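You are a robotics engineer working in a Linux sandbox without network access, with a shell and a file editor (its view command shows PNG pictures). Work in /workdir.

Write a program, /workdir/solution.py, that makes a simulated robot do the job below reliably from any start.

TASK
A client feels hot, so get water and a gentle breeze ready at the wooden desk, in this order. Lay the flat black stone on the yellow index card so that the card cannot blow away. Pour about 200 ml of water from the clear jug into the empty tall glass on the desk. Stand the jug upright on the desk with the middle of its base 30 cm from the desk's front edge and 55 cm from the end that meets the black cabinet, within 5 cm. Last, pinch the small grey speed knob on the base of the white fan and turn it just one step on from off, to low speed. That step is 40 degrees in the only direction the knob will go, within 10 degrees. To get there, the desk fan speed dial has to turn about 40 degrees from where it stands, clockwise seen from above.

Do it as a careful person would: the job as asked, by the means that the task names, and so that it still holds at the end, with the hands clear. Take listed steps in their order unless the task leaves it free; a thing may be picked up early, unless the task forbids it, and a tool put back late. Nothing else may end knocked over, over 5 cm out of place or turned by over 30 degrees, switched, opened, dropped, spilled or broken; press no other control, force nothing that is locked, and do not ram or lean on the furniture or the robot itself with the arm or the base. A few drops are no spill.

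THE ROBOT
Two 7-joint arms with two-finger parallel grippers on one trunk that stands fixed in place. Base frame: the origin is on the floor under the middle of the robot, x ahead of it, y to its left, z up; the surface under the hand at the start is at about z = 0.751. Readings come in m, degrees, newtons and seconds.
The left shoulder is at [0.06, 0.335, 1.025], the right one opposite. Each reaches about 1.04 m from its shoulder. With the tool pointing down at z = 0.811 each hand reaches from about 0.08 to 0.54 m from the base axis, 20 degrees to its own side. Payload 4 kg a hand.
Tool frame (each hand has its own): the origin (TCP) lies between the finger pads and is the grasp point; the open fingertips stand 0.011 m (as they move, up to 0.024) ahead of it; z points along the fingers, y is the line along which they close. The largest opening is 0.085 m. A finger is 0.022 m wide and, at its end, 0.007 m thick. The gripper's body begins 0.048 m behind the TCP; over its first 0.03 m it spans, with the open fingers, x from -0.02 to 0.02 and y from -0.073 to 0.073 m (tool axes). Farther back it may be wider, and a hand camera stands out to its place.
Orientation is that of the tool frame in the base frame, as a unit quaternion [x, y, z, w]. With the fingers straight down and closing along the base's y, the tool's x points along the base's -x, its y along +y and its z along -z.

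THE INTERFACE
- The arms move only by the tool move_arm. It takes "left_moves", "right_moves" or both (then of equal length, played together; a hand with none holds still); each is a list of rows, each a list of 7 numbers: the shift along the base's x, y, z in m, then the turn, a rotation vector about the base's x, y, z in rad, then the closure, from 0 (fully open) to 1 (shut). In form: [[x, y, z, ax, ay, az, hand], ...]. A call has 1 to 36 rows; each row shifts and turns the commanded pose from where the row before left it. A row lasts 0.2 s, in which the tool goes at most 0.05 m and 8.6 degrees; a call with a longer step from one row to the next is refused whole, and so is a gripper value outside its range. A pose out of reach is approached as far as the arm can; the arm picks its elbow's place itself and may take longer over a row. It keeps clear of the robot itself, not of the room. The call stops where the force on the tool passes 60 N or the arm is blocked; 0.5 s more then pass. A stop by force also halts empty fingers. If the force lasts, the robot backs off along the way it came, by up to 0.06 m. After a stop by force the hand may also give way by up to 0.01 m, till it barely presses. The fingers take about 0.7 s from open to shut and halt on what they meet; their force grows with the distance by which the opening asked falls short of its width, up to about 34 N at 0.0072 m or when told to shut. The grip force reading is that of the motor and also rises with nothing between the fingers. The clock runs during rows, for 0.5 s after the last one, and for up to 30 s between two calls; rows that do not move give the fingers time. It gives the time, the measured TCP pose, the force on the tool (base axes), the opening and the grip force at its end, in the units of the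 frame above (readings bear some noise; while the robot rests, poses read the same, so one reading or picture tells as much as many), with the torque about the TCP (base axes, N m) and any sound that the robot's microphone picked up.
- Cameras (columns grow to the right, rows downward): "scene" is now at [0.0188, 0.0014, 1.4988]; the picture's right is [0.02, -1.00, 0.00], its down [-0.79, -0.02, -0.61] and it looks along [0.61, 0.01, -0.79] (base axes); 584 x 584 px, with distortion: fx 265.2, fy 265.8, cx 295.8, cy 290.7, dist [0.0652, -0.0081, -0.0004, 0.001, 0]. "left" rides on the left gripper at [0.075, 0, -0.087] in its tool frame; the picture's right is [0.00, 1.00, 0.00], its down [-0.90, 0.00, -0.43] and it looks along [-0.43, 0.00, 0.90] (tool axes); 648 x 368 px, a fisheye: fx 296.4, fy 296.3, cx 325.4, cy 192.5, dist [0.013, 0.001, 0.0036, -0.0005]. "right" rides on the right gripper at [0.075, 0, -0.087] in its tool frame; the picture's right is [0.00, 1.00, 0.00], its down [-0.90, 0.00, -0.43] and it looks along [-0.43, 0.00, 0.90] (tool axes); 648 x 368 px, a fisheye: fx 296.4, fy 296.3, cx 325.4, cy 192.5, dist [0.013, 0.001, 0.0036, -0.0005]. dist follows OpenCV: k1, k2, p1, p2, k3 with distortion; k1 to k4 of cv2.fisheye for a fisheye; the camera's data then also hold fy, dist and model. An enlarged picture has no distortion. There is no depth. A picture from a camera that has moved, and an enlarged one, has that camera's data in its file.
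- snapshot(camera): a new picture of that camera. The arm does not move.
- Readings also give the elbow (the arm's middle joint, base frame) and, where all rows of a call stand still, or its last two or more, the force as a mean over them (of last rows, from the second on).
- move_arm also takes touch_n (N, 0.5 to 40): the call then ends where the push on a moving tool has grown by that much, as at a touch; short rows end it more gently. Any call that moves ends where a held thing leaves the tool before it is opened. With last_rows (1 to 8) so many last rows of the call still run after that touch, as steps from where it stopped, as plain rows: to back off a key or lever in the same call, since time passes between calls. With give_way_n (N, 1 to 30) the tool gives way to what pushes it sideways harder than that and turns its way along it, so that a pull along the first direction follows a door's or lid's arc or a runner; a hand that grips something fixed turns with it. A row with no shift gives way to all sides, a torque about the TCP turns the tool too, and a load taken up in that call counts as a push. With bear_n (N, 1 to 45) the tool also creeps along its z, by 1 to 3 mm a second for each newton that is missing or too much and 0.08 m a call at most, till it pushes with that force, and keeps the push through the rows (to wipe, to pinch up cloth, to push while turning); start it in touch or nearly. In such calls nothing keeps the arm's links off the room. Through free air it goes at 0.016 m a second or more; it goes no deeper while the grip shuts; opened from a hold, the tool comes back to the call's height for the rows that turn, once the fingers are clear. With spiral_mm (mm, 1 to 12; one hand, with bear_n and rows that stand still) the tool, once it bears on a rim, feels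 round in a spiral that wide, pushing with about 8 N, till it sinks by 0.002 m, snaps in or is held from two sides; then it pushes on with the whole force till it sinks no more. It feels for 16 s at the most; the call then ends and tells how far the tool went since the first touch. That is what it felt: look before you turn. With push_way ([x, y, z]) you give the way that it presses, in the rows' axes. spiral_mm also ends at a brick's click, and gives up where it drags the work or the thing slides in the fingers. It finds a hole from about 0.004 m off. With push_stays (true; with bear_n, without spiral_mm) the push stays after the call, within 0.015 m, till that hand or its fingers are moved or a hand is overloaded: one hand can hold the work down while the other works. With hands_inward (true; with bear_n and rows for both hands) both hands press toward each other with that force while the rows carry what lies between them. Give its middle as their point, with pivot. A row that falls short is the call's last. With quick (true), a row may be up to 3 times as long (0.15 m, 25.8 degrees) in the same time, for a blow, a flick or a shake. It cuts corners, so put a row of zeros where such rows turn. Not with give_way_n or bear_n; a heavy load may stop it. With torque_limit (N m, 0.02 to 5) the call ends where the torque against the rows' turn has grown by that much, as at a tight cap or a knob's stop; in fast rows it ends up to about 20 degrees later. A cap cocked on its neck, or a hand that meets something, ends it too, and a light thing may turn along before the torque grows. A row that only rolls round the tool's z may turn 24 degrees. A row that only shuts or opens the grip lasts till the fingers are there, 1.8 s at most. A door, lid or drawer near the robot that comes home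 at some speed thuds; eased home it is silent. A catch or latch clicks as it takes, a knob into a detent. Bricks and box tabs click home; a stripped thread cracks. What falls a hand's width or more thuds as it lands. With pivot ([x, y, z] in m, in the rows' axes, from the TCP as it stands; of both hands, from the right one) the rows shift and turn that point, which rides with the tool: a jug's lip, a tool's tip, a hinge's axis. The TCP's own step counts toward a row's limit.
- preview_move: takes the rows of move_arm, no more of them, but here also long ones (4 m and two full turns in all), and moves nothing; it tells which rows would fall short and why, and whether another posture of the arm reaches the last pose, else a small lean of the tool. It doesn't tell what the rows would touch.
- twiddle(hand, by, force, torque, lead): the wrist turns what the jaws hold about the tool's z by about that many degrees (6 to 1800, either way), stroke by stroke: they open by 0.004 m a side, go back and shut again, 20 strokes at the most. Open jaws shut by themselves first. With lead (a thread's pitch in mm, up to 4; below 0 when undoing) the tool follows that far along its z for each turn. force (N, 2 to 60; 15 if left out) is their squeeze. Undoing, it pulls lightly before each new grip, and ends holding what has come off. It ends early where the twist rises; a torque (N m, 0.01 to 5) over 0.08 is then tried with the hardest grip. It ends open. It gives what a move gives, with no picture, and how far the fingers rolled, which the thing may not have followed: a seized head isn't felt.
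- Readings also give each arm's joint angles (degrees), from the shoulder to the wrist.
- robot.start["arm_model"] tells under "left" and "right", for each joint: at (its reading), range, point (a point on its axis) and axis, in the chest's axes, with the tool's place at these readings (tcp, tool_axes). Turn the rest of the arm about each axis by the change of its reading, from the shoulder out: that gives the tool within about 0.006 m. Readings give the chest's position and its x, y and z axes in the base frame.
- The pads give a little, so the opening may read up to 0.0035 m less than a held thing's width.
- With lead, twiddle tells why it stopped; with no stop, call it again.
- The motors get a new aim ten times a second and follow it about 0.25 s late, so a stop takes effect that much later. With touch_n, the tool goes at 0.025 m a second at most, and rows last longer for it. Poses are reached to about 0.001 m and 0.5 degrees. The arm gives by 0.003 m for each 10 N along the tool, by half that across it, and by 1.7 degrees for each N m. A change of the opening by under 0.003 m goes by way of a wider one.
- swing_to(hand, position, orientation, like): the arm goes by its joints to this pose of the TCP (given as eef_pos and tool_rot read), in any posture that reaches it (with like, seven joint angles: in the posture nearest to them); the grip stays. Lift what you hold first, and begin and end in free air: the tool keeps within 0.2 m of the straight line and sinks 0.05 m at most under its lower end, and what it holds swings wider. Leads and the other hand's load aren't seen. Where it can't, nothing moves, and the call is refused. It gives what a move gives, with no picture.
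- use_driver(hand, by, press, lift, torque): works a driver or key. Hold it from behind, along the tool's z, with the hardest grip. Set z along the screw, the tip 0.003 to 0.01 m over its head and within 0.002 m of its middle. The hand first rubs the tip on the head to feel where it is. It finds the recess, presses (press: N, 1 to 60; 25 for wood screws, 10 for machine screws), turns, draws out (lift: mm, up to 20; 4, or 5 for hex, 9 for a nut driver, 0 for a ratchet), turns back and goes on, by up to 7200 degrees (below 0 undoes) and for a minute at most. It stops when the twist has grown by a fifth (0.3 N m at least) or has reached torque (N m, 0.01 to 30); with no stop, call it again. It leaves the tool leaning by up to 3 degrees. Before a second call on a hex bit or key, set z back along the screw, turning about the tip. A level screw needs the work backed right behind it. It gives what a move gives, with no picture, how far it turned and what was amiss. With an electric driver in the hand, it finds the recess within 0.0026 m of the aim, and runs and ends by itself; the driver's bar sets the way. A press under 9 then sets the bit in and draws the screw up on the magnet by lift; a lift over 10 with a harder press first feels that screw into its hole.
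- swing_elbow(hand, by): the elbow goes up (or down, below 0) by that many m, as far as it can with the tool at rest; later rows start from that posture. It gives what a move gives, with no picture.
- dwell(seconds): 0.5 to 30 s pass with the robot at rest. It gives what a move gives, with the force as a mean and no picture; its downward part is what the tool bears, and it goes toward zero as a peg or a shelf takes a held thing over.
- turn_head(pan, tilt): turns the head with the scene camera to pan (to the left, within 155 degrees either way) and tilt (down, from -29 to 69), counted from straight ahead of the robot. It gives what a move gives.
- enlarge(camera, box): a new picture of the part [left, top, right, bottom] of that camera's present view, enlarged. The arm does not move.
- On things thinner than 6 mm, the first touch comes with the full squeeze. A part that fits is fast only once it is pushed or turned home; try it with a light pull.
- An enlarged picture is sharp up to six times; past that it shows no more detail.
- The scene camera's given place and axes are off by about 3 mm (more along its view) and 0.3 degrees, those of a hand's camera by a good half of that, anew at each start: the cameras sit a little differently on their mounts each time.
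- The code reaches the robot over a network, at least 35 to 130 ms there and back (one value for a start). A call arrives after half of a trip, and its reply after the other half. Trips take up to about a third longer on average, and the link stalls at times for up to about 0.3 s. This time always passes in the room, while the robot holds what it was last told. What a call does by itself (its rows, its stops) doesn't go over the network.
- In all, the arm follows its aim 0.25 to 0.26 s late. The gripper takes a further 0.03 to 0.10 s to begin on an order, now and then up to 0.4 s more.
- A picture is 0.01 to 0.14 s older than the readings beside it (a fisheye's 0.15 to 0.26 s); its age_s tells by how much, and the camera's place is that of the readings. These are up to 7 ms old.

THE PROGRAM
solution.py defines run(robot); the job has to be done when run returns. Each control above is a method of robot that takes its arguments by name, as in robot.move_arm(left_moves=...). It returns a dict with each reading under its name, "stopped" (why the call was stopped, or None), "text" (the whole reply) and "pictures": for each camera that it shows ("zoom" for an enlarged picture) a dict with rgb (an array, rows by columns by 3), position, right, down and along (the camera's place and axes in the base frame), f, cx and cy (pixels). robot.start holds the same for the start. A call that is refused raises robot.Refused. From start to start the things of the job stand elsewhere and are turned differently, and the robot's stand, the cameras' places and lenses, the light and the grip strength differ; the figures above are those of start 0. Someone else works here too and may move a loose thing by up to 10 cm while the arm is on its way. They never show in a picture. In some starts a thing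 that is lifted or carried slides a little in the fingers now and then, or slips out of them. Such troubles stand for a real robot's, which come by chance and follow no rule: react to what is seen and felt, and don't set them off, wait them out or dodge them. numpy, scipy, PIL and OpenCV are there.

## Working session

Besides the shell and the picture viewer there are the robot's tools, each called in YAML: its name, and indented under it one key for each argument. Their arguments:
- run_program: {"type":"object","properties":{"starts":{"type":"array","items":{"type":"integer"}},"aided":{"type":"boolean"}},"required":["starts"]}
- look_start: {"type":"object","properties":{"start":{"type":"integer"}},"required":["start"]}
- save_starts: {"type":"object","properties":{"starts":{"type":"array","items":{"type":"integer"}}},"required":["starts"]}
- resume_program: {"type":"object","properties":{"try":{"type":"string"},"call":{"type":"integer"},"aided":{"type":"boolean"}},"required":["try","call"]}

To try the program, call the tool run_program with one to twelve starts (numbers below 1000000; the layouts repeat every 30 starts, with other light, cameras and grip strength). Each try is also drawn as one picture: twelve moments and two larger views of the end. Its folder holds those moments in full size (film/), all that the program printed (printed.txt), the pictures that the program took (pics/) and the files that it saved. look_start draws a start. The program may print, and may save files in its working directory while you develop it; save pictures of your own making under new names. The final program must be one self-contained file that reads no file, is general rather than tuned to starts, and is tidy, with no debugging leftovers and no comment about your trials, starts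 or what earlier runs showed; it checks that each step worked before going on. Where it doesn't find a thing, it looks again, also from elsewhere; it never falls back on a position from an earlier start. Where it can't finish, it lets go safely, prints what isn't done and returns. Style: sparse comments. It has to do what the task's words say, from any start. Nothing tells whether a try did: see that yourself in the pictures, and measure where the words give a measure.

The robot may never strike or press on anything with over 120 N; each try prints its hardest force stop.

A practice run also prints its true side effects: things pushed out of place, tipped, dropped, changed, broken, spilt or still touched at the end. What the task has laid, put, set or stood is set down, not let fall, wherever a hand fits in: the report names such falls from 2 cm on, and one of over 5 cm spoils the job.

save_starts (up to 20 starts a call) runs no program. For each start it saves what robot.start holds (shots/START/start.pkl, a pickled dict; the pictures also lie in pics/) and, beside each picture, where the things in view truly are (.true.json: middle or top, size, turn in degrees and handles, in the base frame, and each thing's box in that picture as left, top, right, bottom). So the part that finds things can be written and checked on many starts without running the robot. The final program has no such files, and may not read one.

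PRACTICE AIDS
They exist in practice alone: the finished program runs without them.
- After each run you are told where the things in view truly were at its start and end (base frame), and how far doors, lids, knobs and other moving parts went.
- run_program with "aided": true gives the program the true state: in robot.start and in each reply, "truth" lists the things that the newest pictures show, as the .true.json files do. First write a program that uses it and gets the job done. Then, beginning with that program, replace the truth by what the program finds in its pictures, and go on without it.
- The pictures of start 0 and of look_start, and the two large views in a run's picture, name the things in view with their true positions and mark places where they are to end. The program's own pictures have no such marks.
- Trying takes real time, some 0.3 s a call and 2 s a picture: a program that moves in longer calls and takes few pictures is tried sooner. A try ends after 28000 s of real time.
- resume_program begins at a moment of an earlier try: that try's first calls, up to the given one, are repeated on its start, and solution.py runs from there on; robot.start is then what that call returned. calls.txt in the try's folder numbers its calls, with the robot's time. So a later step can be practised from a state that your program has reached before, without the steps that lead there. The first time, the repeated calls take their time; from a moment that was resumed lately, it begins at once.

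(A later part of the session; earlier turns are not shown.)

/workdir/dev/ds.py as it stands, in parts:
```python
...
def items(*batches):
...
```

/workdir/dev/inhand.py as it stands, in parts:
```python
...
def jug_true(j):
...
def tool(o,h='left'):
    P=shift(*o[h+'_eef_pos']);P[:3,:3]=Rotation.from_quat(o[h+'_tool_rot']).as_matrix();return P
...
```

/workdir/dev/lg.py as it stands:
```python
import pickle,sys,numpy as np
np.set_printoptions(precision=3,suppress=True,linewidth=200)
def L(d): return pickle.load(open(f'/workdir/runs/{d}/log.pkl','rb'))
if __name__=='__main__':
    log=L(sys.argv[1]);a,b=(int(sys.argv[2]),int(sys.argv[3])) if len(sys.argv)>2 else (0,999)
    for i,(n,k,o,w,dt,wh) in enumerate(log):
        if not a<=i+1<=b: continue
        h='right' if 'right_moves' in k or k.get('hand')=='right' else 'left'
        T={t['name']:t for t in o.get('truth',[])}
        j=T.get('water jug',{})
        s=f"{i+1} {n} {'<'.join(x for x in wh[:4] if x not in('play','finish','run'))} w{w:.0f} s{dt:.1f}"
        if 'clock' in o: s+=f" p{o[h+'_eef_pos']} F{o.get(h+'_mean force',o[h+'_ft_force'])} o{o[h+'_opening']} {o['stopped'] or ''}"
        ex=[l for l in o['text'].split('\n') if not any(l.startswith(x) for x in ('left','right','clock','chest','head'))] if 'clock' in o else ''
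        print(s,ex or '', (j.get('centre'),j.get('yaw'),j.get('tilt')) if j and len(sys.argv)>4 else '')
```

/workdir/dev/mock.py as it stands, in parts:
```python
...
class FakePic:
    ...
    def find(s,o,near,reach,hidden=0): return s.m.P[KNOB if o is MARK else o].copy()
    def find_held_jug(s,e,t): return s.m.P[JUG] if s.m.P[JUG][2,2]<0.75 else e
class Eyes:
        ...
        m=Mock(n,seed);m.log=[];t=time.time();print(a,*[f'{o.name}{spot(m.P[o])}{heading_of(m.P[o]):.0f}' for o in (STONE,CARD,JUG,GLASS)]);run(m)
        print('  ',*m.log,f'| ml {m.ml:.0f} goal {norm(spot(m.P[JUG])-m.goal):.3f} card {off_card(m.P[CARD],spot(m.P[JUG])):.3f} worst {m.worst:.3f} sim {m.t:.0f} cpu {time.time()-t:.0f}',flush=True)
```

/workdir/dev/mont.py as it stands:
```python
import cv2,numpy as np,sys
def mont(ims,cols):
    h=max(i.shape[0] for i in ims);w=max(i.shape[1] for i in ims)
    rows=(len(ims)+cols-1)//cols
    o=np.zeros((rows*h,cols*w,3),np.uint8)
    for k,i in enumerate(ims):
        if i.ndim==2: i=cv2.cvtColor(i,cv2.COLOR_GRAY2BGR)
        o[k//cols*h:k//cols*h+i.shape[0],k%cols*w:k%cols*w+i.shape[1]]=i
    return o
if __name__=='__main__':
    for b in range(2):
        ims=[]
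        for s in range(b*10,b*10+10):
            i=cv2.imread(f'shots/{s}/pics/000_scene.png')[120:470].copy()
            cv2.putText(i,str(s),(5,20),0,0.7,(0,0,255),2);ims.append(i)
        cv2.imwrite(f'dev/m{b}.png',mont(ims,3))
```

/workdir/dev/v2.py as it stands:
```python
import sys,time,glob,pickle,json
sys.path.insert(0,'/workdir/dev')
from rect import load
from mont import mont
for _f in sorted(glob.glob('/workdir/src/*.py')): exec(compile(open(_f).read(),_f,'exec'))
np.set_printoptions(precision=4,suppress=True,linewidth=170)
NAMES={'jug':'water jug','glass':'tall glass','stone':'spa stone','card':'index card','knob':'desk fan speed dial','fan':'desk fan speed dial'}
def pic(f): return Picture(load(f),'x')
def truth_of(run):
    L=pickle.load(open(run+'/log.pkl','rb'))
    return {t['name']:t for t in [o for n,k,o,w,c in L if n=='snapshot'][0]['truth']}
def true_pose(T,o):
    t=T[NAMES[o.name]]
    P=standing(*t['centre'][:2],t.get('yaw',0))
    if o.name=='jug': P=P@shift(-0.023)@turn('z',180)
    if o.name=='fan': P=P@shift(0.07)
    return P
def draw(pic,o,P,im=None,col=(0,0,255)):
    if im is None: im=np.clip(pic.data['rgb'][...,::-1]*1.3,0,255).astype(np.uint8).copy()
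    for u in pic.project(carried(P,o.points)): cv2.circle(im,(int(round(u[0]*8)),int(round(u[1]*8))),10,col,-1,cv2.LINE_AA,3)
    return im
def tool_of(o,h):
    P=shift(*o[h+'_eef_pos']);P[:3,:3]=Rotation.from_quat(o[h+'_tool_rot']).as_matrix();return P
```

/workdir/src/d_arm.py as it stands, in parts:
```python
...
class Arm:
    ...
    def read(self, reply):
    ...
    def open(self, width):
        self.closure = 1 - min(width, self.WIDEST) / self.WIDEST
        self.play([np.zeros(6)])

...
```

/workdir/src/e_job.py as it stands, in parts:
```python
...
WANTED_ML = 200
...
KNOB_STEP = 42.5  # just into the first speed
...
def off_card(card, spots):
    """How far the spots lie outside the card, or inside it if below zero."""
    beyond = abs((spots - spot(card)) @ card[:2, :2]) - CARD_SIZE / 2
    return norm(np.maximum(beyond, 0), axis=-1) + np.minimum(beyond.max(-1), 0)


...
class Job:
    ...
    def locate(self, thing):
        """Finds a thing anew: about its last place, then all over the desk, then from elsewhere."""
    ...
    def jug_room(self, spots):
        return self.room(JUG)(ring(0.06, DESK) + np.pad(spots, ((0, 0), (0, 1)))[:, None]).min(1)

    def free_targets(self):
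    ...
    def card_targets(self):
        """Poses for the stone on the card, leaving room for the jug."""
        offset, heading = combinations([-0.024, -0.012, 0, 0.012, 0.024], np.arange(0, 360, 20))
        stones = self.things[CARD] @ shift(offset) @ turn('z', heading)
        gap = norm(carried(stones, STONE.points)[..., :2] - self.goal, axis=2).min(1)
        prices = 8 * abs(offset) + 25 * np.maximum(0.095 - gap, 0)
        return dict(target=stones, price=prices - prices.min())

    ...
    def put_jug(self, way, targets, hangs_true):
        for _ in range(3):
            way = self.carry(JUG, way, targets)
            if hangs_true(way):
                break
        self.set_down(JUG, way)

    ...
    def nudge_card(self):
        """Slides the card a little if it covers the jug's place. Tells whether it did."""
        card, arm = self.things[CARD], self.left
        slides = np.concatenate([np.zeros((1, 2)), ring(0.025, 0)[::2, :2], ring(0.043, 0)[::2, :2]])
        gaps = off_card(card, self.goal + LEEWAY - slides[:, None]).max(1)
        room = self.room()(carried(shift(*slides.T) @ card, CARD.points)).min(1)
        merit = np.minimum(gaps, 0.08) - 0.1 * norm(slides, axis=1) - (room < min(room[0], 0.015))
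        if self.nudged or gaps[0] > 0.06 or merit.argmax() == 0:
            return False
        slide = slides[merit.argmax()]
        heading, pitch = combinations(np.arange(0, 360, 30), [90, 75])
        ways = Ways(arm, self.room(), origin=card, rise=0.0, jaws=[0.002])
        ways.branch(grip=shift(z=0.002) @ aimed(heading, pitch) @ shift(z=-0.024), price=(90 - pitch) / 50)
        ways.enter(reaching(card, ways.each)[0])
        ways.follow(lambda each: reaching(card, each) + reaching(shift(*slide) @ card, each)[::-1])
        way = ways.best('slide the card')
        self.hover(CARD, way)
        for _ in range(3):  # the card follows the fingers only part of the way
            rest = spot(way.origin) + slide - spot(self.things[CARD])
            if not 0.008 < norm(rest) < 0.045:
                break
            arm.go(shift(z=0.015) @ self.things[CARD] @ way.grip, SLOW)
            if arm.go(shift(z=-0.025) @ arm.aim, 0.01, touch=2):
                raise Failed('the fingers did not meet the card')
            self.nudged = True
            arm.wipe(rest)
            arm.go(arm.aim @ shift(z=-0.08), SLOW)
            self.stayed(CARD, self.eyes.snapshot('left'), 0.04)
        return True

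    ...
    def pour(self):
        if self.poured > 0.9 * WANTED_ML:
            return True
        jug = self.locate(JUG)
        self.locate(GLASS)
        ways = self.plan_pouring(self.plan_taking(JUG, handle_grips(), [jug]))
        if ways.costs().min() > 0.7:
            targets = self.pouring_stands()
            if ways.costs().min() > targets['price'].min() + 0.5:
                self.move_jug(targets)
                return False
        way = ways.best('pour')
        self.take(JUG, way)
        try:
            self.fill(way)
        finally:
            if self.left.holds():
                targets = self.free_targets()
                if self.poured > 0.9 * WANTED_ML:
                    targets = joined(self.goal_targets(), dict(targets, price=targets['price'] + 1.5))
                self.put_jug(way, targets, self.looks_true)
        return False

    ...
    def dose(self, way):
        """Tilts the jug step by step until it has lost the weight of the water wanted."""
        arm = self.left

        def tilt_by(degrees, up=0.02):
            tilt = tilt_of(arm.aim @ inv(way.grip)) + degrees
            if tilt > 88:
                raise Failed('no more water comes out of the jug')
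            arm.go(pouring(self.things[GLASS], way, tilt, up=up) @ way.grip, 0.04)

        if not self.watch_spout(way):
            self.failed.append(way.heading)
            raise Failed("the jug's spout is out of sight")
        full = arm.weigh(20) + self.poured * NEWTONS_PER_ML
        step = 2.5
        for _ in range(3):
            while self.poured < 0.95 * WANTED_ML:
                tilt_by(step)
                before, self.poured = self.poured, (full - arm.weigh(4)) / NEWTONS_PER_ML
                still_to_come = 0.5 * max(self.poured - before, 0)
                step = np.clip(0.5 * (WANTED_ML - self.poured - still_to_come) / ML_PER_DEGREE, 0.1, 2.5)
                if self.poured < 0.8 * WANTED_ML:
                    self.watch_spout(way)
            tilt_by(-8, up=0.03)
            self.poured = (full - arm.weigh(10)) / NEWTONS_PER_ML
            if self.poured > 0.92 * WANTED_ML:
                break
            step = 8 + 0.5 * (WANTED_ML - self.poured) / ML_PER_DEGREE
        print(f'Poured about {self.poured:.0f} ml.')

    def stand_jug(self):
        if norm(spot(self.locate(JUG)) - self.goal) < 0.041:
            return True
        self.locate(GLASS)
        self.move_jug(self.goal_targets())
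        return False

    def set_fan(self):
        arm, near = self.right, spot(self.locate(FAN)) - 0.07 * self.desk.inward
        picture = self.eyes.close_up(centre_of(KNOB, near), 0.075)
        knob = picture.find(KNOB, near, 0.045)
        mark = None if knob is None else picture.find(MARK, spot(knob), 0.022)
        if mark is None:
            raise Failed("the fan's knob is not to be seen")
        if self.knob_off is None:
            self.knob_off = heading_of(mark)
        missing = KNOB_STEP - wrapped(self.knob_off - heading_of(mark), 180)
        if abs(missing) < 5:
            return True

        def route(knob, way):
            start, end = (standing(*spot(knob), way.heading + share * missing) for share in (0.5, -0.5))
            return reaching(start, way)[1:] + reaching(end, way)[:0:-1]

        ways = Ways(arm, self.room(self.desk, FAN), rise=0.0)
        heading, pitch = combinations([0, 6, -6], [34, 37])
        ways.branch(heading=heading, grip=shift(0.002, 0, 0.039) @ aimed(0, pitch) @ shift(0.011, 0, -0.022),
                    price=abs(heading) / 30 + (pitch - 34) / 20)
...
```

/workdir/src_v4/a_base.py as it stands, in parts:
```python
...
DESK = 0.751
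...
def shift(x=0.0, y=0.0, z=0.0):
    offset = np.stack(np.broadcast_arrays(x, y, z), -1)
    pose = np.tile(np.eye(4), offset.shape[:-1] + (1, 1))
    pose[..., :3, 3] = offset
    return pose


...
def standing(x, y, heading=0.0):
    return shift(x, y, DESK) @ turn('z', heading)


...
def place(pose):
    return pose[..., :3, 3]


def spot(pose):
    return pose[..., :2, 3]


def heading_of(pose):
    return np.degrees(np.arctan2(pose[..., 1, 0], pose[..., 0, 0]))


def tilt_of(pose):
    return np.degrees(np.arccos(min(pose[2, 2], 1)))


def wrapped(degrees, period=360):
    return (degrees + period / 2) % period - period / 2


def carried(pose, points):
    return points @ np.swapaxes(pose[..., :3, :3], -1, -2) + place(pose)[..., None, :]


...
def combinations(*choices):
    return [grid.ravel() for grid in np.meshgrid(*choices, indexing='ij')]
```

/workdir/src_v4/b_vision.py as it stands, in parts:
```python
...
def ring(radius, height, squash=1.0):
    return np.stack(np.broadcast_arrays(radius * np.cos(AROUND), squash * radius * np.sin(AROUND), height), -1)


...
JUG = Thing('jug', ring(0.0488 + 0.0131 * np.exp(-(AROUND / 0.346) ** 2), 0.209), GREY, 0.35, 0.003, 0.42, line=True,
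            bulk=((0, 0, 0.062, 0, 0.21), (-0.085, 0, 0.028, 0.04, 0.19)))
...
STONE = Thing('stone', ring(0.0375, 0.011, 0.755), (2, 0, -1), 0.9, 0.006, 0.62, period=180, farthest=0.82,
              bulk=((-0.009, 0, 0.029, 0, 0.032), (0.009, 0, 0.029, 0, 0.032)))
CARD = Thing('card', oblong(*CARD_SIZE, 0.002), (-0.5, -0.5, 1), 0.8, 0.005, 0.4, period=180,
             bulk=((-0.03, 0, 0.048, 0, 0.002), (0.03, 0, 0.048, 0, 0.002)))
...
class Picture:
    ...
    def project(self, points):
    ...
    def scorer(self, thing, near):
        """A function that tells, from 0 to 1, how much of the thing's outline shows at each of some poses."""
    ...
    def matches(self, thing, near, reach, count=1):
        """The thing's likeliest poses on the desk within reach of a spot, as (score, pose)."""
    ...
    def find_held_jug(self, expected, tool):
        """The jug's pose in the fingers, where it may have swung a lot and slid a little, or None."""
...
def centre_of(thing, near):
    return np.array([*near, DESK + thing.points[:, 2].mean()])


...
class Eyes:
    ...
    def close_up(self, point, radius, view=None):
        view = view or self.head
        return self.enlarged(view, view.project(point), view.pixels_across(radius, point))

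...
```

```bash
cd /workdir/dev; sed -n 1,14p ../runs/014_start102259/debug.txt | cut -c1-190; python - <<'E'
from lg import *
log=L('014_start102259')
for i in range(19,46):
    n,k,o,w,dt,wh=log[i]
    s=[t for t in o.get('truth',[]) if t['name']=='spa stone']
    if 'clock' in o: print(i+1,wh[1:3],o['left_eef_pos'],o['left_opening'],o['left_ft_force'],o['left_gripper_force'],(s[0]['centre'],s[0]['yaw'],s[0].get('tilt')) if s else '')
E
tail -22 ../runs/014_start485077/debug.txt | cut -c1-150; python - <<'E'
import sys; sys.path.insert(0,'/workdir/dev')
from lg import *
log=L('014_start485077')
for i in range(165,len(log)):
    n,k,o,w,dt,wh=log[i]
    s=[t for t in o.get('truth',[]) if t['name']=='desk fan speed dial']
    if 'clock' in o and 'set_fan' in wh: print(i+1,wh[1:3],o['right_eef_pos'],o['right_opening'],o['right_ft_force'],o['right_ft_torque'],{k:v for k,v in s[0].items() if k in('at','value','joint','turned')} if s else '', [l for l in o['text'].split('\n') if 'sound' in l or 'click' in l])
print(s)
E
```

```text
[8]   see jug scene 0.75 [ 0.8018 -0.0012] 166.5
[10]   see glass scene 0.97 [ 0.321  -0.0398] 0.0
[12]   see stone scene 0.88 [0.5174 0.061 ] 163.5
[14]   see card scene 0.9 [ 0.5889 -0.0762] 26.4
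[17]   see fan scene 0.73 [ 0.8848 -0.3149] 0.0
[18]   see stone scene 0.88 [0.5174 0.0611] 164.3
[19]   see card scene 0.9 [ 0.5888 -0.0762] 26.4
[19] lay the stone on the card 0.26 price 0.07 [ 0.    0.    0.    0.44  0.    0.    0.   -0.  ] rise=0.00 height=0.04 drag [0. 0.] target [ 0.589 -0.076] -154
[23]   see stone left 0.82 [0.522  0.0654] 157.9
[55]   see stone scene 0.89 [0.5279 0.073 ] 171.5
[56]   see card scene 0.9 [ 0.5888 -0.0762] 26.4
[56] lay the stone on the card 0.26 price 0.06 [ 0.    0.01  0.    0.45  0.    0.    0.   -0.  ] rise=0.00 height=0.04 drag [0. 0.] target [ 0.589 -0.076] -154
[60]   see stone left 0.8 [0.5269 0.0722] 160.3
[67] set the stone down 0.22 price 0.04 [ 0.    0.    0.    0.41  0.    0.    0.   -0.  ] rise=0.00 height=0.04 target [ 0.589 -0.076] -154
20 ['open', 'hover'] [0.3001, 0.4898, 1.21] 0.0851 [0.6, -0.4, 0.4] 0.0 ([0.519, 0.062, 0.761], -24.0, 0)
21 ['hover', 'take'] [0.4924, 0.0755, 1.0802] 0.0851 [-1.1, 0.3, 0.3] 0.1 ([0.519, 0.062, 0.761], -24.0, 0)
22 ['go', 'hover'] [0.5148, 0.0602, 0.8739] 0.0851 [0.7, -0.9, 1.1] 0.0 ([0.519, 0.062, 0.761], -24.0, 0)
24 ['go', 'hover'] [0.5215, 0.0651, 0.8729] 0.0851 [-0.3, 0.8, 0.5] 0.1 ([0.519, 0.062, 0.761], -24.0, 0)
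25 ['go', 'feel_to'] [0.5238, 0.0657, 0.7729] 0.0851 [0.2, -0.2, 0.2] 0.0 ([0.519, 0.062, 0.761], -24.0, 0)
26 ['open', 'pinch'] [0.5249, 0.0651, 0.7804] 0.0465 [-1.6, 1.8, 11.1] 23.1 ([0.521, 0.064, 0.764], -26.0, 19)
27 ['open', 'holds'] [0.525, 0.0649, 0.7804] 0.0465 [-0.6, 2.0, 12.0] 23.7 ([0.521, 0.063, 0.764], -26.0, 19)
28 ['go', 'clear'] [0.5251, 0.0645, 0.7866] 0.0396 [-0.1, -0.7, 9.6] 20.6 ([0.521, 0.061, 0.766], -27.0, 24)
29 ['give_way', 'let_go'] [0.5249, 0.0645, 0.7874] 0.0393 [0.5, 0.7, 10.4] 24.0 ([0.521, 0.061, 0.766], -27.0, 25)
30 ['give_way', 'let_go'] [0.524, 0.0646, 0.7903] 0.0368 [0.8, -0.8, 7.7] 23.7 ([0.52, 0.06, 0.768], -27.0, 29)
31 ['give_way', 'let_go'] [0.5237, 0.0645, 0.7924] 0.035 [-0.5, -0.8, 7.6] 23.8 ([0.52, 0.059, 0.769], -27.0, 31)
32 ['give_way', 'let_go'] [0.5226, 0.0636, 0.795] 0.0328 [0.4, -0.7, 6.0] 24.7 ([0.519, 0.059, 0.77], -27.0, 34)
33 ['give_way', 'let_go'] [0.5224, 0.0634, 0.7964] 0.0321 [-0.7, -1.4, 4.4] 22.2 ([0.519, 0.058, 0.77], -27.0, 36)
34 ['give_way', 'let_go'] [0.5216, 0.0632, 0.7976] 0.0311 [-1.1, -1.3, 5.2] 25.4 ([0.518, 0.058, 0.771], -27.0, 38)
35 ['give_way', 'let_go'] [0.5216, 0.0627, 0.7987] 0.0304 [-0.8, -0.5, 4.5] 23.9 ([0.518, 0.058, 0.771], -27.0, 39)
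36 ['give_way', 'let_go'] [0.5211, 0.0623, 0.8001] 0.0295 [-1.1, -1.5, 3.4] 21.6 ([0.518, 0.057, 0.772], -27.0, 41)
37 ['give_way', 'let_go'] [0.5212, 0.0606, 0.8042] 0.0252 [-2.0, -0.5, 8.3] 25.7 ([0.518, 0.055, 0.774], -29.0, 48)
38 ['give_way', 'let_go'] [0.5208, 0.0599, 0.8056] 0.0239 [-0.3, -3.0, 4.5] 22.2 ([0.517, 0.055, 0.774], -29.0, 50)
39 ['give_way', 'let_go'] [0.5206, 0.059, 0.8076] 0.0229 [-0.7, -2.7, 4.7] 24.2 ([0.517, 0.054, 0.775], -30.0, 53)
40 ['give_way', 'let_go'] [0.5201, 0.0584, 0.8087] 0.022 [0.1, -1.9, 3.8] 21.8 ([0.517, 0.054, 0.775], -30.0, 56)
41 ['give_way', 'let_go'] [0.5202, 0.0582, 0.8089] 0.022 [-0.8, -1.0, 3.2] 21.6 ([0.517, 0.054, 0.776], -30.0, 56)
42 ['give_way', 'let_go'] [0.5201, 0.0579, 0.8097] 0.021 [-0.7, -1.6, 2.2] 25.6 ([0.517, 0.054, 0.776], -30.0, 57)
43 ['give_way', 'let_go'] [0.5197, 0.058, 0.8111] 0.0204 [0.5, -0.9, 2.4] 23.1 ([0.517, 0.054, 0.776], -30.0, 61)
44 ['open', 'let_go'] [0.5194, 0.058, 0.8097] 0.0621 [1.1, -0.8, -0.1] 0.1 ([0.53, 0.074, 0.761], -18.0, 0)
45 ['give_way', 'let_go'] [0.5194, 0.058, 0.8097] 0.0621 [0.5, -0.4, -0.6] 0.1 ([0.53, 0.074, 0.761], -18.0, 0)
46 ['go', 'let_go'] [0.5186, 0.0592, 0.8189] 0.0621 [-0.2, -0.4, 0.3] 0.1 ([0.53, 0.074, 0.761], -18.0, 0)
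[114]   see glass scene 0.98 [ 0.3305 -0.2892] 0.0
[114]   held scene 0.79 tilt 65 -> 65 foot [-0. -0.  1.]
[117]   see glass scene 0.93 [ 0.3301 -0.289 ] 0.0
[117]   held scene 0.85 tilt 68 -> 68 foot [ 0. -1.  3.]
[120]   see glass scene 0.88 [ 0.3303 -0.2891] 0.0
[120]   held scene 0.82 tilt 70 -> 70 foot [-2.  1. -0.]
[139] set the jug down 0.13 price 0.05 [0.   0.   0.   0.09 0.   0.   0.   0.26] rise=0.10 height=0.12 target [0.5   0.047] -140
[142]   held scene 0.87 tilt 0 -> 1 foot [-1.  7.  1.]
[165]   see jug scene 0.95 [0.4976 0.0518] -143.7
[166]   see fan scene 0.78 [ 0.8283 -0.2613] 0.0
[167]   see knob scene 0.73 [ 0.7582 -0.2593] 0.0
[167]   see mark scene 0.69 [ 0.7718 -0.2613] -2.9
[167] reach the fan's knob 0.22 price 0.06 [ 0.   0.   0.   0.4  0.   0.   0.  -0. ] heading=0.00 rise=0.00
[173]   see knob right 0.59 [ 0.7646 -0.2587] 0.0
[183]   see fan scene 0.78 [ 0.8285 -0.2613] 0.0
[184]   see knob scene 0.72 [ 0.7583 -0.2592] 0.0
[184]   see mark scene 0.67 [ 0.7693 -0.2677] 139.7
[184] reach the fan's knob 0.19 price 0.04 [ 0.    0.    0.    0.39  0.    0.    0.   -0.  ] heading=0.00 rise=0.00
[190]   see knob right 0.62 [ 0.7651 -0.2584] 0.0
[200]   see fan scene 0.78 [ 0.8281 -0.2612] 0.0
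[201]   see knob scene 0.71 [ 0.7585 -0.2591] 0.0
[201]   see mark scene 0.67 [ 0.7688 -0.2683] 135.2
168 ['open', 'set_fan'] [0.3001, -0.49, 1.21] 0.047 [0.6, 0.4, 1.0] [0.0, -0.04, -0.03] {} []
169 ['set_fan', 'finish'] [0.6203, -0.2858, 1.0803] 0.047 [0.2, 0.6, -0.4] [-0.04, -0.01, -0.01] {} []
170 ['go', 'set_fan'] [0.6404, -0.3054, 0.9885] 0.047 [-0.1, 0.0, 0.0] [-0.04, 0.0, 0.02] {} []
171 ['go', 'set_fan'] [0.6715, -0.293, 0.8666] 0.047 [0.3, -0.1, 0.9] [0.03, 0.0, 0.03] {} []
174 ['go', 'set_fan'] [0.6781, -0.2916, 0.8672] 0.047 [-0.6, 1.3, 0.3] [-0.01, 0.01, -0.03] {} []
175 ['go', 'feel_to'] [0.7553, -0.2625, 0.8113] 0.047 [0.1, -0.9, 0.4] [0.0, 0.01, 0.02] {} []
176 ['open', 'pinch'] [0.7556, -0.2637, 0.8116] 0.031 [0.0, -2.0, -0.5] [-0.01, -0.02, -0.01] {} []
177 ['go', 'set_fan'] [0.7554, -0.2566, 0.8114] 0.031 [-1.0, -2.6, 1.0] [0.03, -0.01, -0.07] {} []
178 ['open', 'set_fan'] [0.7546, -0.2553, 0.8107] 0.0468 [0.0, -0.3, -0.6] [0.0, -0.03, 0.02] {} []
179 ['go', 'set_fan'] [0.6782, -0.2258, 0.8671] 0.0468 [0.5, 0.2, 0.2] [0.01, -0.01, 0.0] {} []
180 ['go', 'set_fan'] [0.6466, -0.213, 0.9894] 0.0468 [-1.1, -0.3, 0.1] [-0.03, 0.0, 0.01] {} []
185 ['open', 'set_fan'] [0.3007, -0.4898, 1.2099] 0.0468 [0.0, 0.5, -0.1] [-0.02, 0.03, 0.01] {} []
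186 ['set_fan', 'finish'] [0.6207, -0.2713, 1.08] 0.0468 [1.1, -0.2, -0.5] [0.0, 0.0, 0.0] {} []
187 ['go', 'set_fan'] [0.6327, -0.2648, 0.9892] 0.0468 [-0.1, 0.2, -0.9] [0.0, 0.01, -0.02] {} []
188 ['go', 'set_fan'] [0.6652, -0.2627, 0.8675] 0.0468 [-0.1, 0.0, 0.2] [-0.02, -0.01, -0.02] {} []
191 ['go', 'set_fan'] [0.6721, -0.2617, 0.8677] 0.0468 [0.7, 0.1, 0.3] [-0.03, -0.03, -0.02] {} []
192 ['go', 'feel_to'] [0.7547, -0.2579, 0.8108] 0.0468 [0.1, -0.5, 1.0] [0.01, -0.02, -0.02] {} []
193 ['open', 'pinch'] [0.7547, -0.2607, 0.8111] 0.0312 [-0.4, -2.5, 0.4] [-0.05, 0.01, -0.03] {} []
194 ['go', 'set_fan'] [0.7546, -0.2598, 0.811] 0.0312 [0.0, -3.1, -0.3] [0.03, -0.04, -0.03] {} []
195 ['open', 'set_fan'] [0.7549, -0.2574, 0.8109] 0.0468 [0.0, -0.4, -0.5] [0.03, 0.01, 0.0] {} []
196 ['go', 'set_fan'] [0.6724, -0.2534, 0.8672] 0.0468 [0.5, 0.4, -0.7] [0.02, 0.01, 0.0] {} []
197 ['go', 'set_fan'] [0.6391, -0.2521, 0.9893] 0.0468 [0.2, 0.1, 0.7] [0.01, 0.0, 0.01] {} []
[{'name': 'desk fan speed dial', 'centre': [0.765, -0.26, 0.798], 'handles': [[0.765, -0.26, 0.797]], 'moves': 'turns', 'axis': [0.0, 0.0, -1.0], 'pivot': [0.765, -0.26, 0.787], 'now': 46.8, 'shut_open': [0.0, 120.0]}]
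```

```bash
cd /workdir/dev; cat > st2.py <<'E'
from lg import *
from inhand import tool
from v2 import *
import os,re
for d in sorted(os.listdir('../runs')):
    if d[:3] not in sys.argv[1:]: continue
    log=L(d);dbg=open(f'../runs/{d}/debug.txt').read().split('\n') if os.path.exists(f'../runs/{d}/debug.txt') else open(f'../runs/{d}/printed.txt').read().split('\n')
    for i,(n,k,o,w,dt,wh) in enumerate(log):
        if wh[:4]==['play','open','pinch','take'] and 'lay_stone' in wh:
            p=log[i-1][2];S=lambda o:[t for t in o['truth'] if t['name']=='spa stone'][0]
            s0,s1=S(p),S(o);T=tool(p);e=(np.array(s0['centre'])-place(T))
            P=standing(*s0['centre'][:2],s0['yaw'])
            est={}
            for l in dbg:
                m=re.match(r'\[(\d+)\]\s+see stone (\w+) ([\d.]+) \[\s*(\S+)\s+(\S+)\s*\] (\S+)',l)
                if m and int(m[1])<=i: est[m[2]]=((inv(P)@[float(m[4]),float(m[5]),0,1])[:2]*1000).round().tolist()+[round(wrapped(float(m[6])-s0['yaw'],180)),float(m[3])]
            print(d,'lean %2.0f'%np.degrees(np.arccos(-T[2,2])),'off %4.1f'%(1000*e@T[:3,1]),'yaw %3.0f'%wrapped(np.degrees(np.arctan2(T[1,1],T[0,1]))-90-s0['yaw'],180),'z %.1f->%.1f'%(1000*(T[2,3]-DESK),1000*(o['left_eef_pos'][2]-DESK)),'o %.1f'%(1000*o['left_opening']),'Fz',o['left_ft_force'][2],'tilt',s1['tilt'],est.get('scene'),est.get('left'))
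E
python st2.py 012 013 014; python - <<'E'
import os,re,sys
sys.path.insert(0,'/workdir/dev')
from lg import *
out=[]
for d in sorted(os.listdir('/workdir/runs')):
    if d[:3] not in ('011','012','013','014'): continue
    f=f'/workdir/runs/{d}/debug.txt'
    t=open(f if os.path.exists(f) else f'/workdir/runs/{d}/printed.txt').read()
    m=[float(x) for x in re.findall(r'see mark scene \S+ \[.*\] (\S+)',t)]
    T=[t['now'] for r in L(d) for t in r[2].get('truth',[]) if t['name']=='desk fan speed dial']
    if len(m)>1: out.append((round((m[0]-m[-1])%180-T[-1],1),T[-1]))
print(sorted(o[0] for o in out));print(sorted(o[1] for o in out))
E
```

```text
012_start31 lean  0 off  1.6 yaw   2 z 22.5->22.8 o 55.5 Fz 2.6 tilt 0 [-3.0, 6.0, -3, 0.88] [1.0, 1.0, 2, 0.82]
012_start34 lean  0 off  2.2 yaw  -9 z 21.8->22.0 o 54.8 Fz 0.2 tilt 1 [5.0, 2.0, 4, 0.88] [1.0, 2.0, -9, 0.86]
012_start38 lean  0 off  1.1 yaw   7 z 22.1->22.3 o 55.5 Fz -0.5 tilt 0 [-6.0, -2.0, -8, 0.89] [-2.0, -2.0, 7, 0.75]
012_start41 lean  0 off  1.1 yaw   8 z 22.1->22.3 o 55.6 Fz 0.6 tilt 0 [-7.0, 10.0, 4, 0.86] [-1.0, -1.0, 8, 0.84]
012_start47 lean  0 off -0.3 yaw  -4 z 21.6->21.8 o 54.7 Fz -0.6 tilt 1 [4.0, -7.0, -2, 0.86] [-1.0, 0.0, -4, 0.84]
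012_start48 lean  0 off -0.7 yaw  -1 z 21.8->22.3 o 55.4 Fz 1.1 tilt 1 [-2.0, 2.0, -1, 0.88] [0.0, 1.0, -1, 0.87]
012_start62 lean  0 off -1.2 yaw  -8 z 22.1->22.3 o 54.7 Fz -0.2 tilt 1 [-5.0, -3.0, 6, 0.88] [-1.0, 1.0, -8, 0.82]
012_start64 lean  0 off -1.5 yaw  -9 z 22.6->22.9 o 54.7 Fz -0.5 tilt 0 [1.0, -3.0, 6, 0.81] [-0.0, -2.0, -9, 0.8]
012_start66 lean  0 off  3.6 yaw   6 z 21.8->22.2 o 55.3 Fz -0.5 tilt 0 [7.0, 0.0, 5, 0.84] [0.0, -3.0, 6, 0.83]
012_start72 lean  0 off  2.0 yaw -13 z 22.2->22.5 o 54.6 Fz 0.0 tilt 0 [5.0, -7.0, -12, 0.86] [-3.0, -1.0, -13, 0.71]
012_start73 lean  0 off  1.2 yaw -10 z 21.5->21.7 o 54.7 Fz -0.4 tilt 0 [5.0, -2.0, -10, 0.87] [-1.0, 1.0, -10, 0.8]
012_start76 lean  0 off  3.9 yaw  -2 z 22.4->22.2 o 55.0 Fz 0.4 tilt 0 [-2.0, 5.0, 1, 0.78] [-4.0, -3.0, -2, 0.75]
013_start100 lean  0 off  3.5 yaw -13 z 21.9->22.1 o 55.8 Fz -1.5 tilt 0 [-3.0, -1.0, -13, 0.83] [-4.0, -2.0, -14, 0.65]
013_start103 lean  0 off -2.4 yaw  -8 z 22.5->22.8 o 55.0 Fz -0.1 tilt 0 [5.0, -4.0, -9, 0.86] [2.0, -3.0, -8, 0.81]
013_start104 lean  0 off  2.9 yaw  -9 z 21.5->21.9 o 54.3 Fz -0.1 tilt 1 [-7.0, 1.0, -1, 0.89] [2.0, 2.0, -9, 0.83]
013_start105 lean 15 off  0.1 yaw  -4 z 24.2->24.3 o 55.3 Fz 0.0 tilt 0 [1.0, -4.0, -5, 0.88] [3.0, -0.0, -4, 0.84]
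013_start106 lean  0 off -1.1 yaw -16 z 20.8->21.2 o 55.1 Fz 0.3 tilt 0 [-1.0, -3.0, 5, 0.72] [1.0, 2.0, -16, 0.7]
013_start108 lean  0 off -0.9 yaw   6 z 21.8->22.1 o 55.6 Fz 0.2 tilt 1 [4.0, 5.0, 4, 0.84] [1.0, 1.0, 6, 0.82]
013_start109 lean  0 off  0.6 yaw  -0 z 22.0->22.4 o 55.1 Fz 0.4 tilt 0 [-4.0, -3.0, 5, 0.86] [-0.0, 1.0, 0, 0.82]
013_start91 lean  0 off -2.0 yaw   4 z 22.4->22.6 o 55.6 Fz 0.6 tilt 0 [-3.0, 4.0, -2, 0.88] [5.0, -1.0, 4, 0.83]
013_start92 lean  0 off -0.6 yaw  -8 z 21.3->21.5 o 54.1 Fz 0.4 tilt 1 [-4.0, 2.0, 8, 0.84] [1.0, -0.0, -8, 0.79]
013_start93 lean  0 off  3.2 yaw -12 z 22.2->22.5 o 55.4 Fz 0.3 tilt 1 [-2.0, -1.0, 0, 0.86] [3.0, 2.0, -12, 0.85]
013_start98 lean  0 off -1.1 yaw  10 z 21.4->21.7 o 56.3 Fz -0.5 tilt 1 [-0.0, -4.0, -4, 0.82] [-1.0, 2.0, 10, 0.66]
013_start99 lean  0 off  3.2 yaw -18 z 22.7->22.8 o 56.1 Fz -0.6 tilt 1 [-7.0, 4.0, -1, 0.86] [5.0, 2.0, -18, 0.82]
014_start102259 lean  0 off  5.2 yaw   2 z 21.9->29.4 o 46.5 Fz 11.1 tilt 19 [-1.0, -1.0, 8, 0.88] [1.0, 4.0, 2, 0.82]
014_start102259 lean  0 off  2.8 yaw  -2 z 22.2->22.2 o 55.2 Fz 0.4 tilt 0 [-2.0, -2.0, 10, 0.89] [-2.0, -3.0, -2, 0.8]
014_start222882 lean nan off  5.0 yaw  -7 z 21.3->21.5 o 54.7 Fz -0.4 tilt 0 [-0.0, -8.0, -12, 0.89] [-5.0, -4.0, -6, 0.84]
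014_start308686 lean  0 off -1.1 yaw -15 z 21.1->21.4 o 55.1 Fz 0.7 tilt 1 [-1.0, 9.0, 0, 0.78] [1.0, 1.0, -15, 0.72]
014_start485077 lean  0 off -1.8 yaw  -2 z 21.5->21.6 o 55.4 Fz -0.2 tilt 1 [5.0, 3.0, 2, 0.86] [4.0, -1.0, -2, 0.85]
014_start489936 lean  0 off -0.7 yaw   5 z 21.7->22.9 o 55.6 Fz 2.5 tilt 1 [1.0, 6.0, 2, 0.88] [-1.0, 1.0, 5, 0.84]
014_start502503 lean  0 off  2.5 yaw -13 z 23.3->23.7 o 54.8 Fz 3.3 tilt 0 [-2.0, 4.0, 0, 0.9] [4.0, 2.0, -13, 0.75]
014_start57317 lean  0 off  1.4 yaw  -4 z 21.6->21.9 o 54.9 Fz 0.2 tilt 0 [9.0, 0.0, -2, 0.87] [-3.0, -1.0, -4, 0.85]
014_start705193 lean  0 off  1.0 yaw  -8 z 21.5->21.6 o 54.2 Fz 0.6 tilt 1 [-4.0, -5.0, -10, 0.84] [-3.0, 1.0, -8, 0.83]
014_start731261 lean  0 off  2.8 yaw   5 z 22.8->23.0 o 55.0 Fz -0.4 tilt 0 [-3.0, 9.0, 5, 0.88] [-2.0, -2.0, 4, 0.83]
014_start748905 lean 15 off  0.2 yaw  -0 z 24.2->24.4 o 55.4 Fz 0.1 tilt 1 [-2.0, -3.0, -4, 0.86] [0.0, 1.0, -1, 0.83]
014_start915754 lean  0 off -1.6 yaw  -7 z 21.4->21.7 o 54.9 Fz 0.7 tilt 0 [-1.0, 7.0, 4, 0.87] [-0.0, -1.0, -7, 0.85]
014_start922501 lean  0 off -1.6 yaw   1 z 21.9->22.0 o 55.6 Fz -0.2 tilt 0 [-4.0, 2.0, 0, 0.86] [2.0, -2.0, 1, 0.87]
[-5.0, -4.9, -4.7, -4.5, -4.5, -4.2, -4.1, -3.8, -3.8, -3.8, -3.7, -3.6, -3.6, -3.5, -3.4, -3.4, -3.3, -3.2, -3.2, -3.1, -3.0, -2.9, -2.9, -2.8, -2.7, -2.7, -2.6, -2.4, -2.3, -2.2, -2.1, -1.9, -1.9, -1.8, -1.7, -1.6, -1.5, -1.4, -1.4, -1.3, -1.3, -1.0, -0.8, -0.5, 0.1, 0.1, 1.1]
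[42.0, 42.1, 42.1, 42.2, 42.2, 42.2, 42.3, 42.3, 42.3, 42.4, 42.4, 42.5, 42.5, 42.5, 42.5, 42.6, 42.6, 42.6, 42.6, 42.7, 42.7, 42.7, 42.7, 42.8, 42.8, 42.8, 42.9, 42.9, 43.0, 43.0, 43.0, 43.1, 43.2, 43.2, 43.3, 43.4, 43.4, 43.5, 43.6, 43.6, 43.7, 44.4, 44.5, 44.6, 44.9, 45.4, 46.8]/workdir/dev/st2.py:17: RuntimeWarning: invalid value encountered in arccos
  print(d,'lean %2.0f'%np.degrees(np.arccos(-T[2,2])),'off %4.1f'%(1000*e@T[:3,1]),'yaw %3.0f'%wrapped(np.degrees(np.arctan2(T[1,1],T[0,1]))-90-s0['yaw'],180),'z %.1f->%.1f'%(1000*(T[2,3]-DESK),1000*(o['left_eef_pos'][2]-DESK)),'o %.1f'%(1000*o['left_opening']),'Fz',o['left_ft_force'][2],'tilt',s1['tilt'],est.get('scene'),est.get('left'))
```

```bash
cd /workdir/dev; cat v2.py | head -40; cat > st3.py <<'E'
from lg import *
from v2 import *
import os,glob,json,dataclasses
S=[]
for d in sorted(os.listdir('../runs')):
    if d[:3] not in ('011','012','013','014'): continue
    log=L(d);fs=sorted(glob.glob(f'../runs/{d}/pics/*_left.png'))[1:]
    snaps=[r for r in log if r[0]=='snapshot' and r[1]['camera']=='left']
    if len(fs)!=len(snaps): continue
    for f,r in zip(fs,snaps):
        if 'take' in r[5] and 'lay_stone' in r[5]:
            t=[t for t in r[2]['truth'] if t['name']=='spa stone'][0];S.append((d,pic(f),standing(*t['centre'][:2],t['yaw'])))
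print(len(S))
for name,kw in dict(now={},chroma=dict(shade=(1,0,-1),contrast=0.3),mix=dict(shade=(3,0,-2.5),contrast=1.0),mix2=dict(shade=(3,0,-2.75),contrast=1.0),
   w3=dict(width=0.003),chroma3=dict(shade=(1,0,-1),contrast=0.3,width=0.003),mixw3=dict(shade=(3,0,-2.5),contrast=1.0,width=0.003),hard=dict(contrast=2.0),
   small=dict(points=ring(0.036,0.011,0.77)),big=dict(points=ring(0.039,0.011,0.755))).items():
    th=dataclasses.replace(STONE,**kw);E=[]
    for d,p,P in S:
        sc,Q=p.matches(th,spot(P)+0.004,0.02)[0];e=inv(P)@Q
        E.append([1000*e[0,3],1000*e[1,3],wrapped(heading_of(e),180),sc])
    E=np.array(E);print(name,'rms',np.sqrt((E[:,:3]**2).mean(0)).round(1),'max',abs(E[:,:3]).max(0).round(1),'mean',E.mean(0).round(2),'min score',E[:,3].min().round(2),flush=True)
E
python st3.py
```

```text
import sys,time,glob,pickle,json
sys.path.insert(0,'/workdir/dev')
from rect import load
from mont import mont
for _f in sorted(glob.glob('/workdir/src/*.py')): exec(compile(open(_f).read(),_f,'exec'))
np.set_printoptions(precision=4,suppress=True,linewidth=170)
NAMES={'jug':'water jug','glass':'tall glass','stone':'spa stone','card':'index card','knob':'desk fan speed dial','fan':'desk fan speed dial'}
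def pic(f): return Picture(load(f),'x')
def truth_of(run):
    L=pickle.load(open(run+'/log.pkl','rb'))
    return {t['name']:t for t in [o for n,k,o,w,c in L if n=='snapshot'][0]['truth']}
def true_pose(T,o):
    t=T[NAMES[o.name]]
    P=standing(*t['centre'][:2],t.get('yaw',0))
    if o.name=='jug': P=P@shift(-0.023)@turn('z',180)
    if o.name=='fan': P=P@shift(0.07)
    return P
def draw(pic,o,P,im=None,col=(0,0,255)):
    if im is None: im=np.clip(pic.data['rgb'][...,::-1]*1.3,0,255).astype(np.uint8).copy()
    for u in pic.project(carried(P,o.points)): cv2.circle(im,(int(round(u[0]*8)),int(round(u[1]*8))),10,col,-1,cv2.LINE_AA,3)
    return im
def tool_of(o,h):
    P=shift(*o[h+'_eef_pos']);P[:3,:3]=Rotation.from_quat(o[h+'_tool_rot']).as_matrix();return P
52
now rms [2.5 1.8 8.4] max [ 8.8  4.4 18. ] mean [ 0.11  0.01 -4.27  0.8 ] min score 0.57
chroma rms [1.6 2.1 6.1] max [ 3.9  5.5 19.6] mean [-0.54  0.1  -2.99  0.72] min score 0.55
mix rms [1.7 1.8 5.1] max [ 6.6  4.2 13.9] mean [-0.19  0.08 -3.13  0.78] min score 0.58
mix2 rms [1.6 1.9 5.1] max [ 5.7  4.9 15.6] mean [-0.35  0.12 -3.05  0.73] min score 0.57
w3 rms [1.9 1.8 6.1] max [ 5.6  5.  13.1] mean [-0.17 -0.08 -3.42  0.73] min score 0.57
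chroma3 rms [1.4 1.7 4.1] max [ 3.   4.7 11.1] mean [-0.55  0.05 -2.32  0.63] min score 0.44
mixw3 rms [1.5 1.7 3.9] max [4.  4.3 8.5] mean [-0.41  0.03 -2.61  0.71] min score 0.58
hard rms [2.5 1.8 7.1] max [ 8.6  4.2 15.7] mean [-0.18 -0.03 -4.01  0.48] min score 0.33
small rms [ 3.   1.9 10. ] max [10.1  4.5 25.2] mean [ 0.    0.09 -4.89  0.8 ] min score 0.58
big rms [2.2 1.8 6.3] max [ 7.2  4.2 15.8] mean [-0.22 -0.18 -2.27  0.79] min score 0.55
```

```bash
cd /workdir/dev; cat > up.py <<'E'
from lg import *
from v2 import *
from inhand import jug_true
import os,glob,json
for d in sorted(os.listdir('../runs')):
    if d[:3] not in sys.argv[1:]: continue
    log=L(d);fs=sorted(glob.glob(f'../runs/{d}/pics/*_zoom.png'))
    snaps=[r for r in log if r[0]=='enlarge']
    assert len(fs)==len(snaps)
    for f,r in zip(fs,snaps):
        if 'stand_jug' in r[5] or (d=='014_start57317' and 'locate' in r[5] and 200<int(f.split('/')[-1][:3])<330 and 'close_up' in r[5]):
            t=[t for t in r[2]['truth'] if t['name']=='water jug']
            if not t: continue
            J,_=jug_true(t[0]);p=pic(f);sc,Q=p.matches(JUG,spot(J),0.11,2)[0]
            if norm(p.project(place(J)+(0,0,.2))-np.array(p.light.shape[1::-1])/2)>200: continue
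            H=p.find_held_jug(Q,Q@shift(z=0.0));H2=p.find_held_jug(Q,Q@shift(z=0.209))
            print(d,f[-12:],'true tilt',t[0]['tilt'],'score %.2f err %.0f'%(sc,1000*norm(spot(Q)-spot(J))),[None if h is None else (round(tilt_of(h),1),round(float(p.scorer(JUG,place(h)+(0,0,.2))(h[None])[0]),2)) for h in (H,H2)])
E
python up.py 013 014
```

```text
013_start100 213_zoom.png true tilt 0 score 0.92 err 3 [(np.float64(0.4), 0.93), (np.float64(0.5), 0.93)]
013_start104 176_zoom.png true tilt 0 score 0.92 err 4 [(np.float64(0.2), 0.93), (np.float64(0.8), 0.93)]
013_start105 214_zoom.png true tilt 0 score 0.97 err 2 [(np.float64(0.2), 0.97), (np.float64(0.3), 0.97)]
013_start106 204_zoom.png true tilt 0 score 0.96 err 4 [(np.float64(0.7), 0.98), (np.float64(1.3), 0.98)]
013_start108 199_zoom.png true tilt 0 score 0.86 err 9 [(np.float64(0.8), 0.96), (np.float64(1.0), 0.96)]
013_start109 209_zoom.png true tilt 0 score 0.96 err 3 [(np.float64(0.3), 0.96), (np.float64(0.4), 0.96)]
013_start91 211_zoom.png true tilt 0 score 0.90 err 2 [(np.float64(0.5), 0.9), (np.float64(0.8), 0.9)]
013_start92 185_zoom.png true tilt 0 score 0.89 err 5 [(np.float64(0.9), 0.94), (np.float64(1.3), 0.94)]
013_start93 214_zoom.png true tilt 2 score 0.94 err 9 [(np.float64(0.3), 0.94), (np.float64(0.4), 0.94)]
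013_start98 205_zoom.png true tilt 0 score 0.98 err 3 [(np.float64(0.4), 0.99), (np.float64(0.8), 0.99)]
013_start99 216_zoom.png true tilt 0 score 0.96 err 5 [(np.float64(0.1), 0.96), (np.float64(0.1), 0.96)]
014_start102259 242_zoom.png true tilt 0 score 0.93 err 4 [(np.float64(0.6), 0.95), (np.float64(1.0), 0.95)]
014_start222882 201_zoom.png true tilt 0 score 0.94 err 8 [(np.float64(0.0), 0.94), (np.float64(0.1), 0.94)]
014_start308686 207_zoom.png true tilt 0 score 0.94 err 8 [(np.float64(0.3), 0.94), (np.float64(0.4), 0.94)]
014_start485077 198_zoom.png true tilt 0 score 0.95 err 5 [(np.float64(0.6), 0.96), (np.float64(1.2), 0.97)]
014_start489936 230_zoom.png true tilt 0 score 0.95 err 5 [(np.float64(0.4), 0.96), (np.float64(0.8), 0.96)]
014_start502503 224_zoom.png true tilt 2 score 0.93 err 7 [(np.float64(0.5), 0.94), (np.float64(0.6), 0.94)]
014_start705193 225_zoom.png true tilt 0 score 0.93 err 5 [(np.float64(0.6), 0.95), (np.float64(0.9), 0.95)]
014_start731261 193_zoom.png true tilt 0 score 0.98 err 4 [(np.float64(0.2), 0.98), (np.float64(1.0), 0.98)]
014_start748905 201_zoom.png true tilt 0 score 0.95 err 3 [(np.float64(0.2), 0.95), (np.float64(0.4), 0.95)]
014_start915754 218_zoom.png true tilt 0 score 0.93 err 5 [(np.float64(0.4), 0.93), (np.float64(1.0), 0.93)]
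014_start922501 181_zoom.png true tilt 0 score 0.90 err 3 [(np.float64(0.4), 0.91), (np.float64(0.6), 0.91)]
```

```bash
cd /workdir; python - <<'E'
def sub(f,a,b,n=1):
    s=open(f).read(); assert s.count(a)==n,(f,a,s.count(a)); open(f,'w').write(s.replace(a,b))
e='src/e_job.py'
sub(e,"""        return self.room(JUG)(ring(0.06, DESK) + np.pad(spots, ((0, 0), (0, 1)))[:, None]).min(1)
""","""        return self.room(JUG)(place(standing(*spots.T))) - 0.06
""")
sub(e,"""        offset, heading = combinations([-0.024, -0.012, 0, 0.012, 0.024], np.arange(0, 360, 20))
""","""        offset, heading = combinations(np.linspace(-0.032, 0.032, 9), np.arange(0, 360, 20))
""")
sub(e,"""        prices = 8 * abs(offset) + 25 * np.maximum(0.095 - gap, 0)
""","""        prices = 300 * offset ** 2 + 200 * np.maximum(0.095 - gap, 0) ** 2
""")
sub(e,"""        room = self.room()(carried(shift(*slides.T) @ card, CARD.points)).min(1)
        merit = np.minimum(gaps, 0.08) - 0.1 * norm(slides, axis=1) - (room < min(room[0], 0.015))
""","""        cards = shift(*slides.T) @ card
        for_stone = np.maximum(*(norm(spot(cards @ shift(end)) - self.goal, axis=1) for end in (-0.024, 0.024)))
        room = self.room()(carried(cards, CARD.points)).min(1)
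        merit = (np.minimum(gaps, 0.08) + np.minimum(for_stone, 0.11) - 0.1 * norm(slides, axis=1)
                 - (room < min(room[0], 0.015)))
""")
sub(e,"""                self.put_jug(way, targets, self.looks_true)
""","""                way.height = max(way.height, 0.07)  # upright again, the jug sags in the fingers
                self.put_jug(way, targets, self.looks_true)
""")
sub(e,"""        if norm(spot(self.locate(JUG)) - self.goal) < 0.041:
            return True
""","""        jug = spot(self.locate(JUG))
        fit, _ = self.eyes.close_up(centre_of(JUG, jug), 0.1).matches(JUG, jug, 0.02)[0]
        if norm(jug - self.goal) < 0.041 and fit > 0.55:  # the rim of a tilted jug fits badly
            return True
""")
sub(e,"""        missing = KNOB_STEP - wrapped(self.knob_off - heading_of(mark), 180)
        if abs(missing) < 5:
            return True
""","""        missing = KNOB_STEP - wrapped(self.knob_off - heading_of(mark), 180)
        if -4 < missing < 8:
            return True
""")
sub(e,"0.95 * WANTED_ML","0.96 * WANTED_ML")
m='dev/mock.py'
sub(m,"    def find_held_jug(s,e,t)","    def matches(s,o,*a): return [(1,s.m.P[o])]\n    def find_held_jug(s,e,t)")
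sub(m,"card {off_card(m.P[CARD],spot(m.P[JUG])):.3f}","card {off_card(m.P[CARD],spot(m.P[JUG])):.3f} stone {norm(spot(m.P[JUG])-spot(m.P[STONE])):.3f} {1000*spot(inv(m.P[CARD])@m.P[STONE])}")
E
bash dev/build.sh; cd dev; (python mock.py 17 3 6 > /tmp/m1.txt 2>&1 &) ; python mock.py 13 4 19 2>&1; sleep 20; cat /tmp/m1.txt
```

```text
1189 solution.py
13 stone[0.45 0.29]-117 card[0.52 0.09]7 jug[0.72 0.11]48 glass[0.27 0.04]-132
Poured about 193 ml.
All done.
   slide:0.2 lay:0.3 set:0.2 move:0.9 set:0.6 pour:0.3 pour:0.1 set:0.1 reach:0.2 | ml 193 goal 0.024 card 0.066 stone 0.116 [8. 0.] worst 0.000 sim 402 cpu 44
4 stone[0.34 0.25]-172 card[ 0.57 -0.02]-82 jug[0.91 0.07]161 glass[ 0.4  -0.33]-117
    move the jug 2.21 price 1.55 [0.   0.   0.   0.41 0.   0.39 0.03 0.58] rise=0.00 height=0.04 [-0.19  0.  ] [0.54 0.12] -180 q [140.  13. 106. 119.  17.  24. -41.]
Poured about 193 ml.
All done.
   slide:0.2 lay:0.4 set:0.2 move:2.2 set:1.0 pour:0.8 pour:0.2 set:0.1 reach:0.2 | ml 193 goal 0.007 card 0.062 stone 0.121 [8. 0.] worst 0.000 sim 402 cpu 57
19 stone[0.52 0.06]-24 card[ 0.59 -0.07]28 jug[0.8 0. ]166 glass[ 0.32 -0.04]93
Poured about 193 ml.
All done.
   lay:0.3 set:0.2 move:1.0 set:0.4 pour:0.3 pour:0.1 set:0.1 reach:0.2 | ml 193 goal 0.030 card 0.072 stone 0.110 [-8. -0.] worst 0.000 sim 353 cpu 32
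17 stone[ 0.36 -0.  ]177 card[0.55 0.02]-111 jug[0.88 0.09]101 glass[ 0.41 -0.21]-83
Poured about 193 ml.
All done.
   slide:0.2 lay:0.3 set:0.2 move:1.3 set:0.7 pour:0.3 pour:0.2 set:0.2 reach:0.2 | ml 193 goal 0.024 card 0.028 stone 0.116 [24.  0.] worst 0.000 sim 398 cpu 47
3 stone[0.4  0.26]55 card[0.46 0.05]-179 jug[0.62 0.14]93 glass[ 0.3  -0.24]-180
Poured about 193 ml.
All done.
   slide:0.2 lay:0.3 set:0.2 move:0.7 set:0.6 pour:0.4 pour:0.3 set:0.2 reach:0.2 | ml 193 goal 0.028 card 0.042 stone 0.123 [16. -0.] worst 0.000 sim 395 cpu 38
6 stone[ 0.37 -0.03]146 card[0.6  0.01]-95 jug[0.92 0.06]-172 glass[ 0.3  -0.19]-74
Poured about 193 ml.
All done.
   slide:0.2 lay:0.3 set:0.2 move:1.5 set:0.6 pour:0.2 pour:0.1 set:0.0 reach:0.2 | ml 193 goal 0.007 card 0.062 stone 0.112 [ 8. -0.] worst 0.000 sim 400 cpu 38
```

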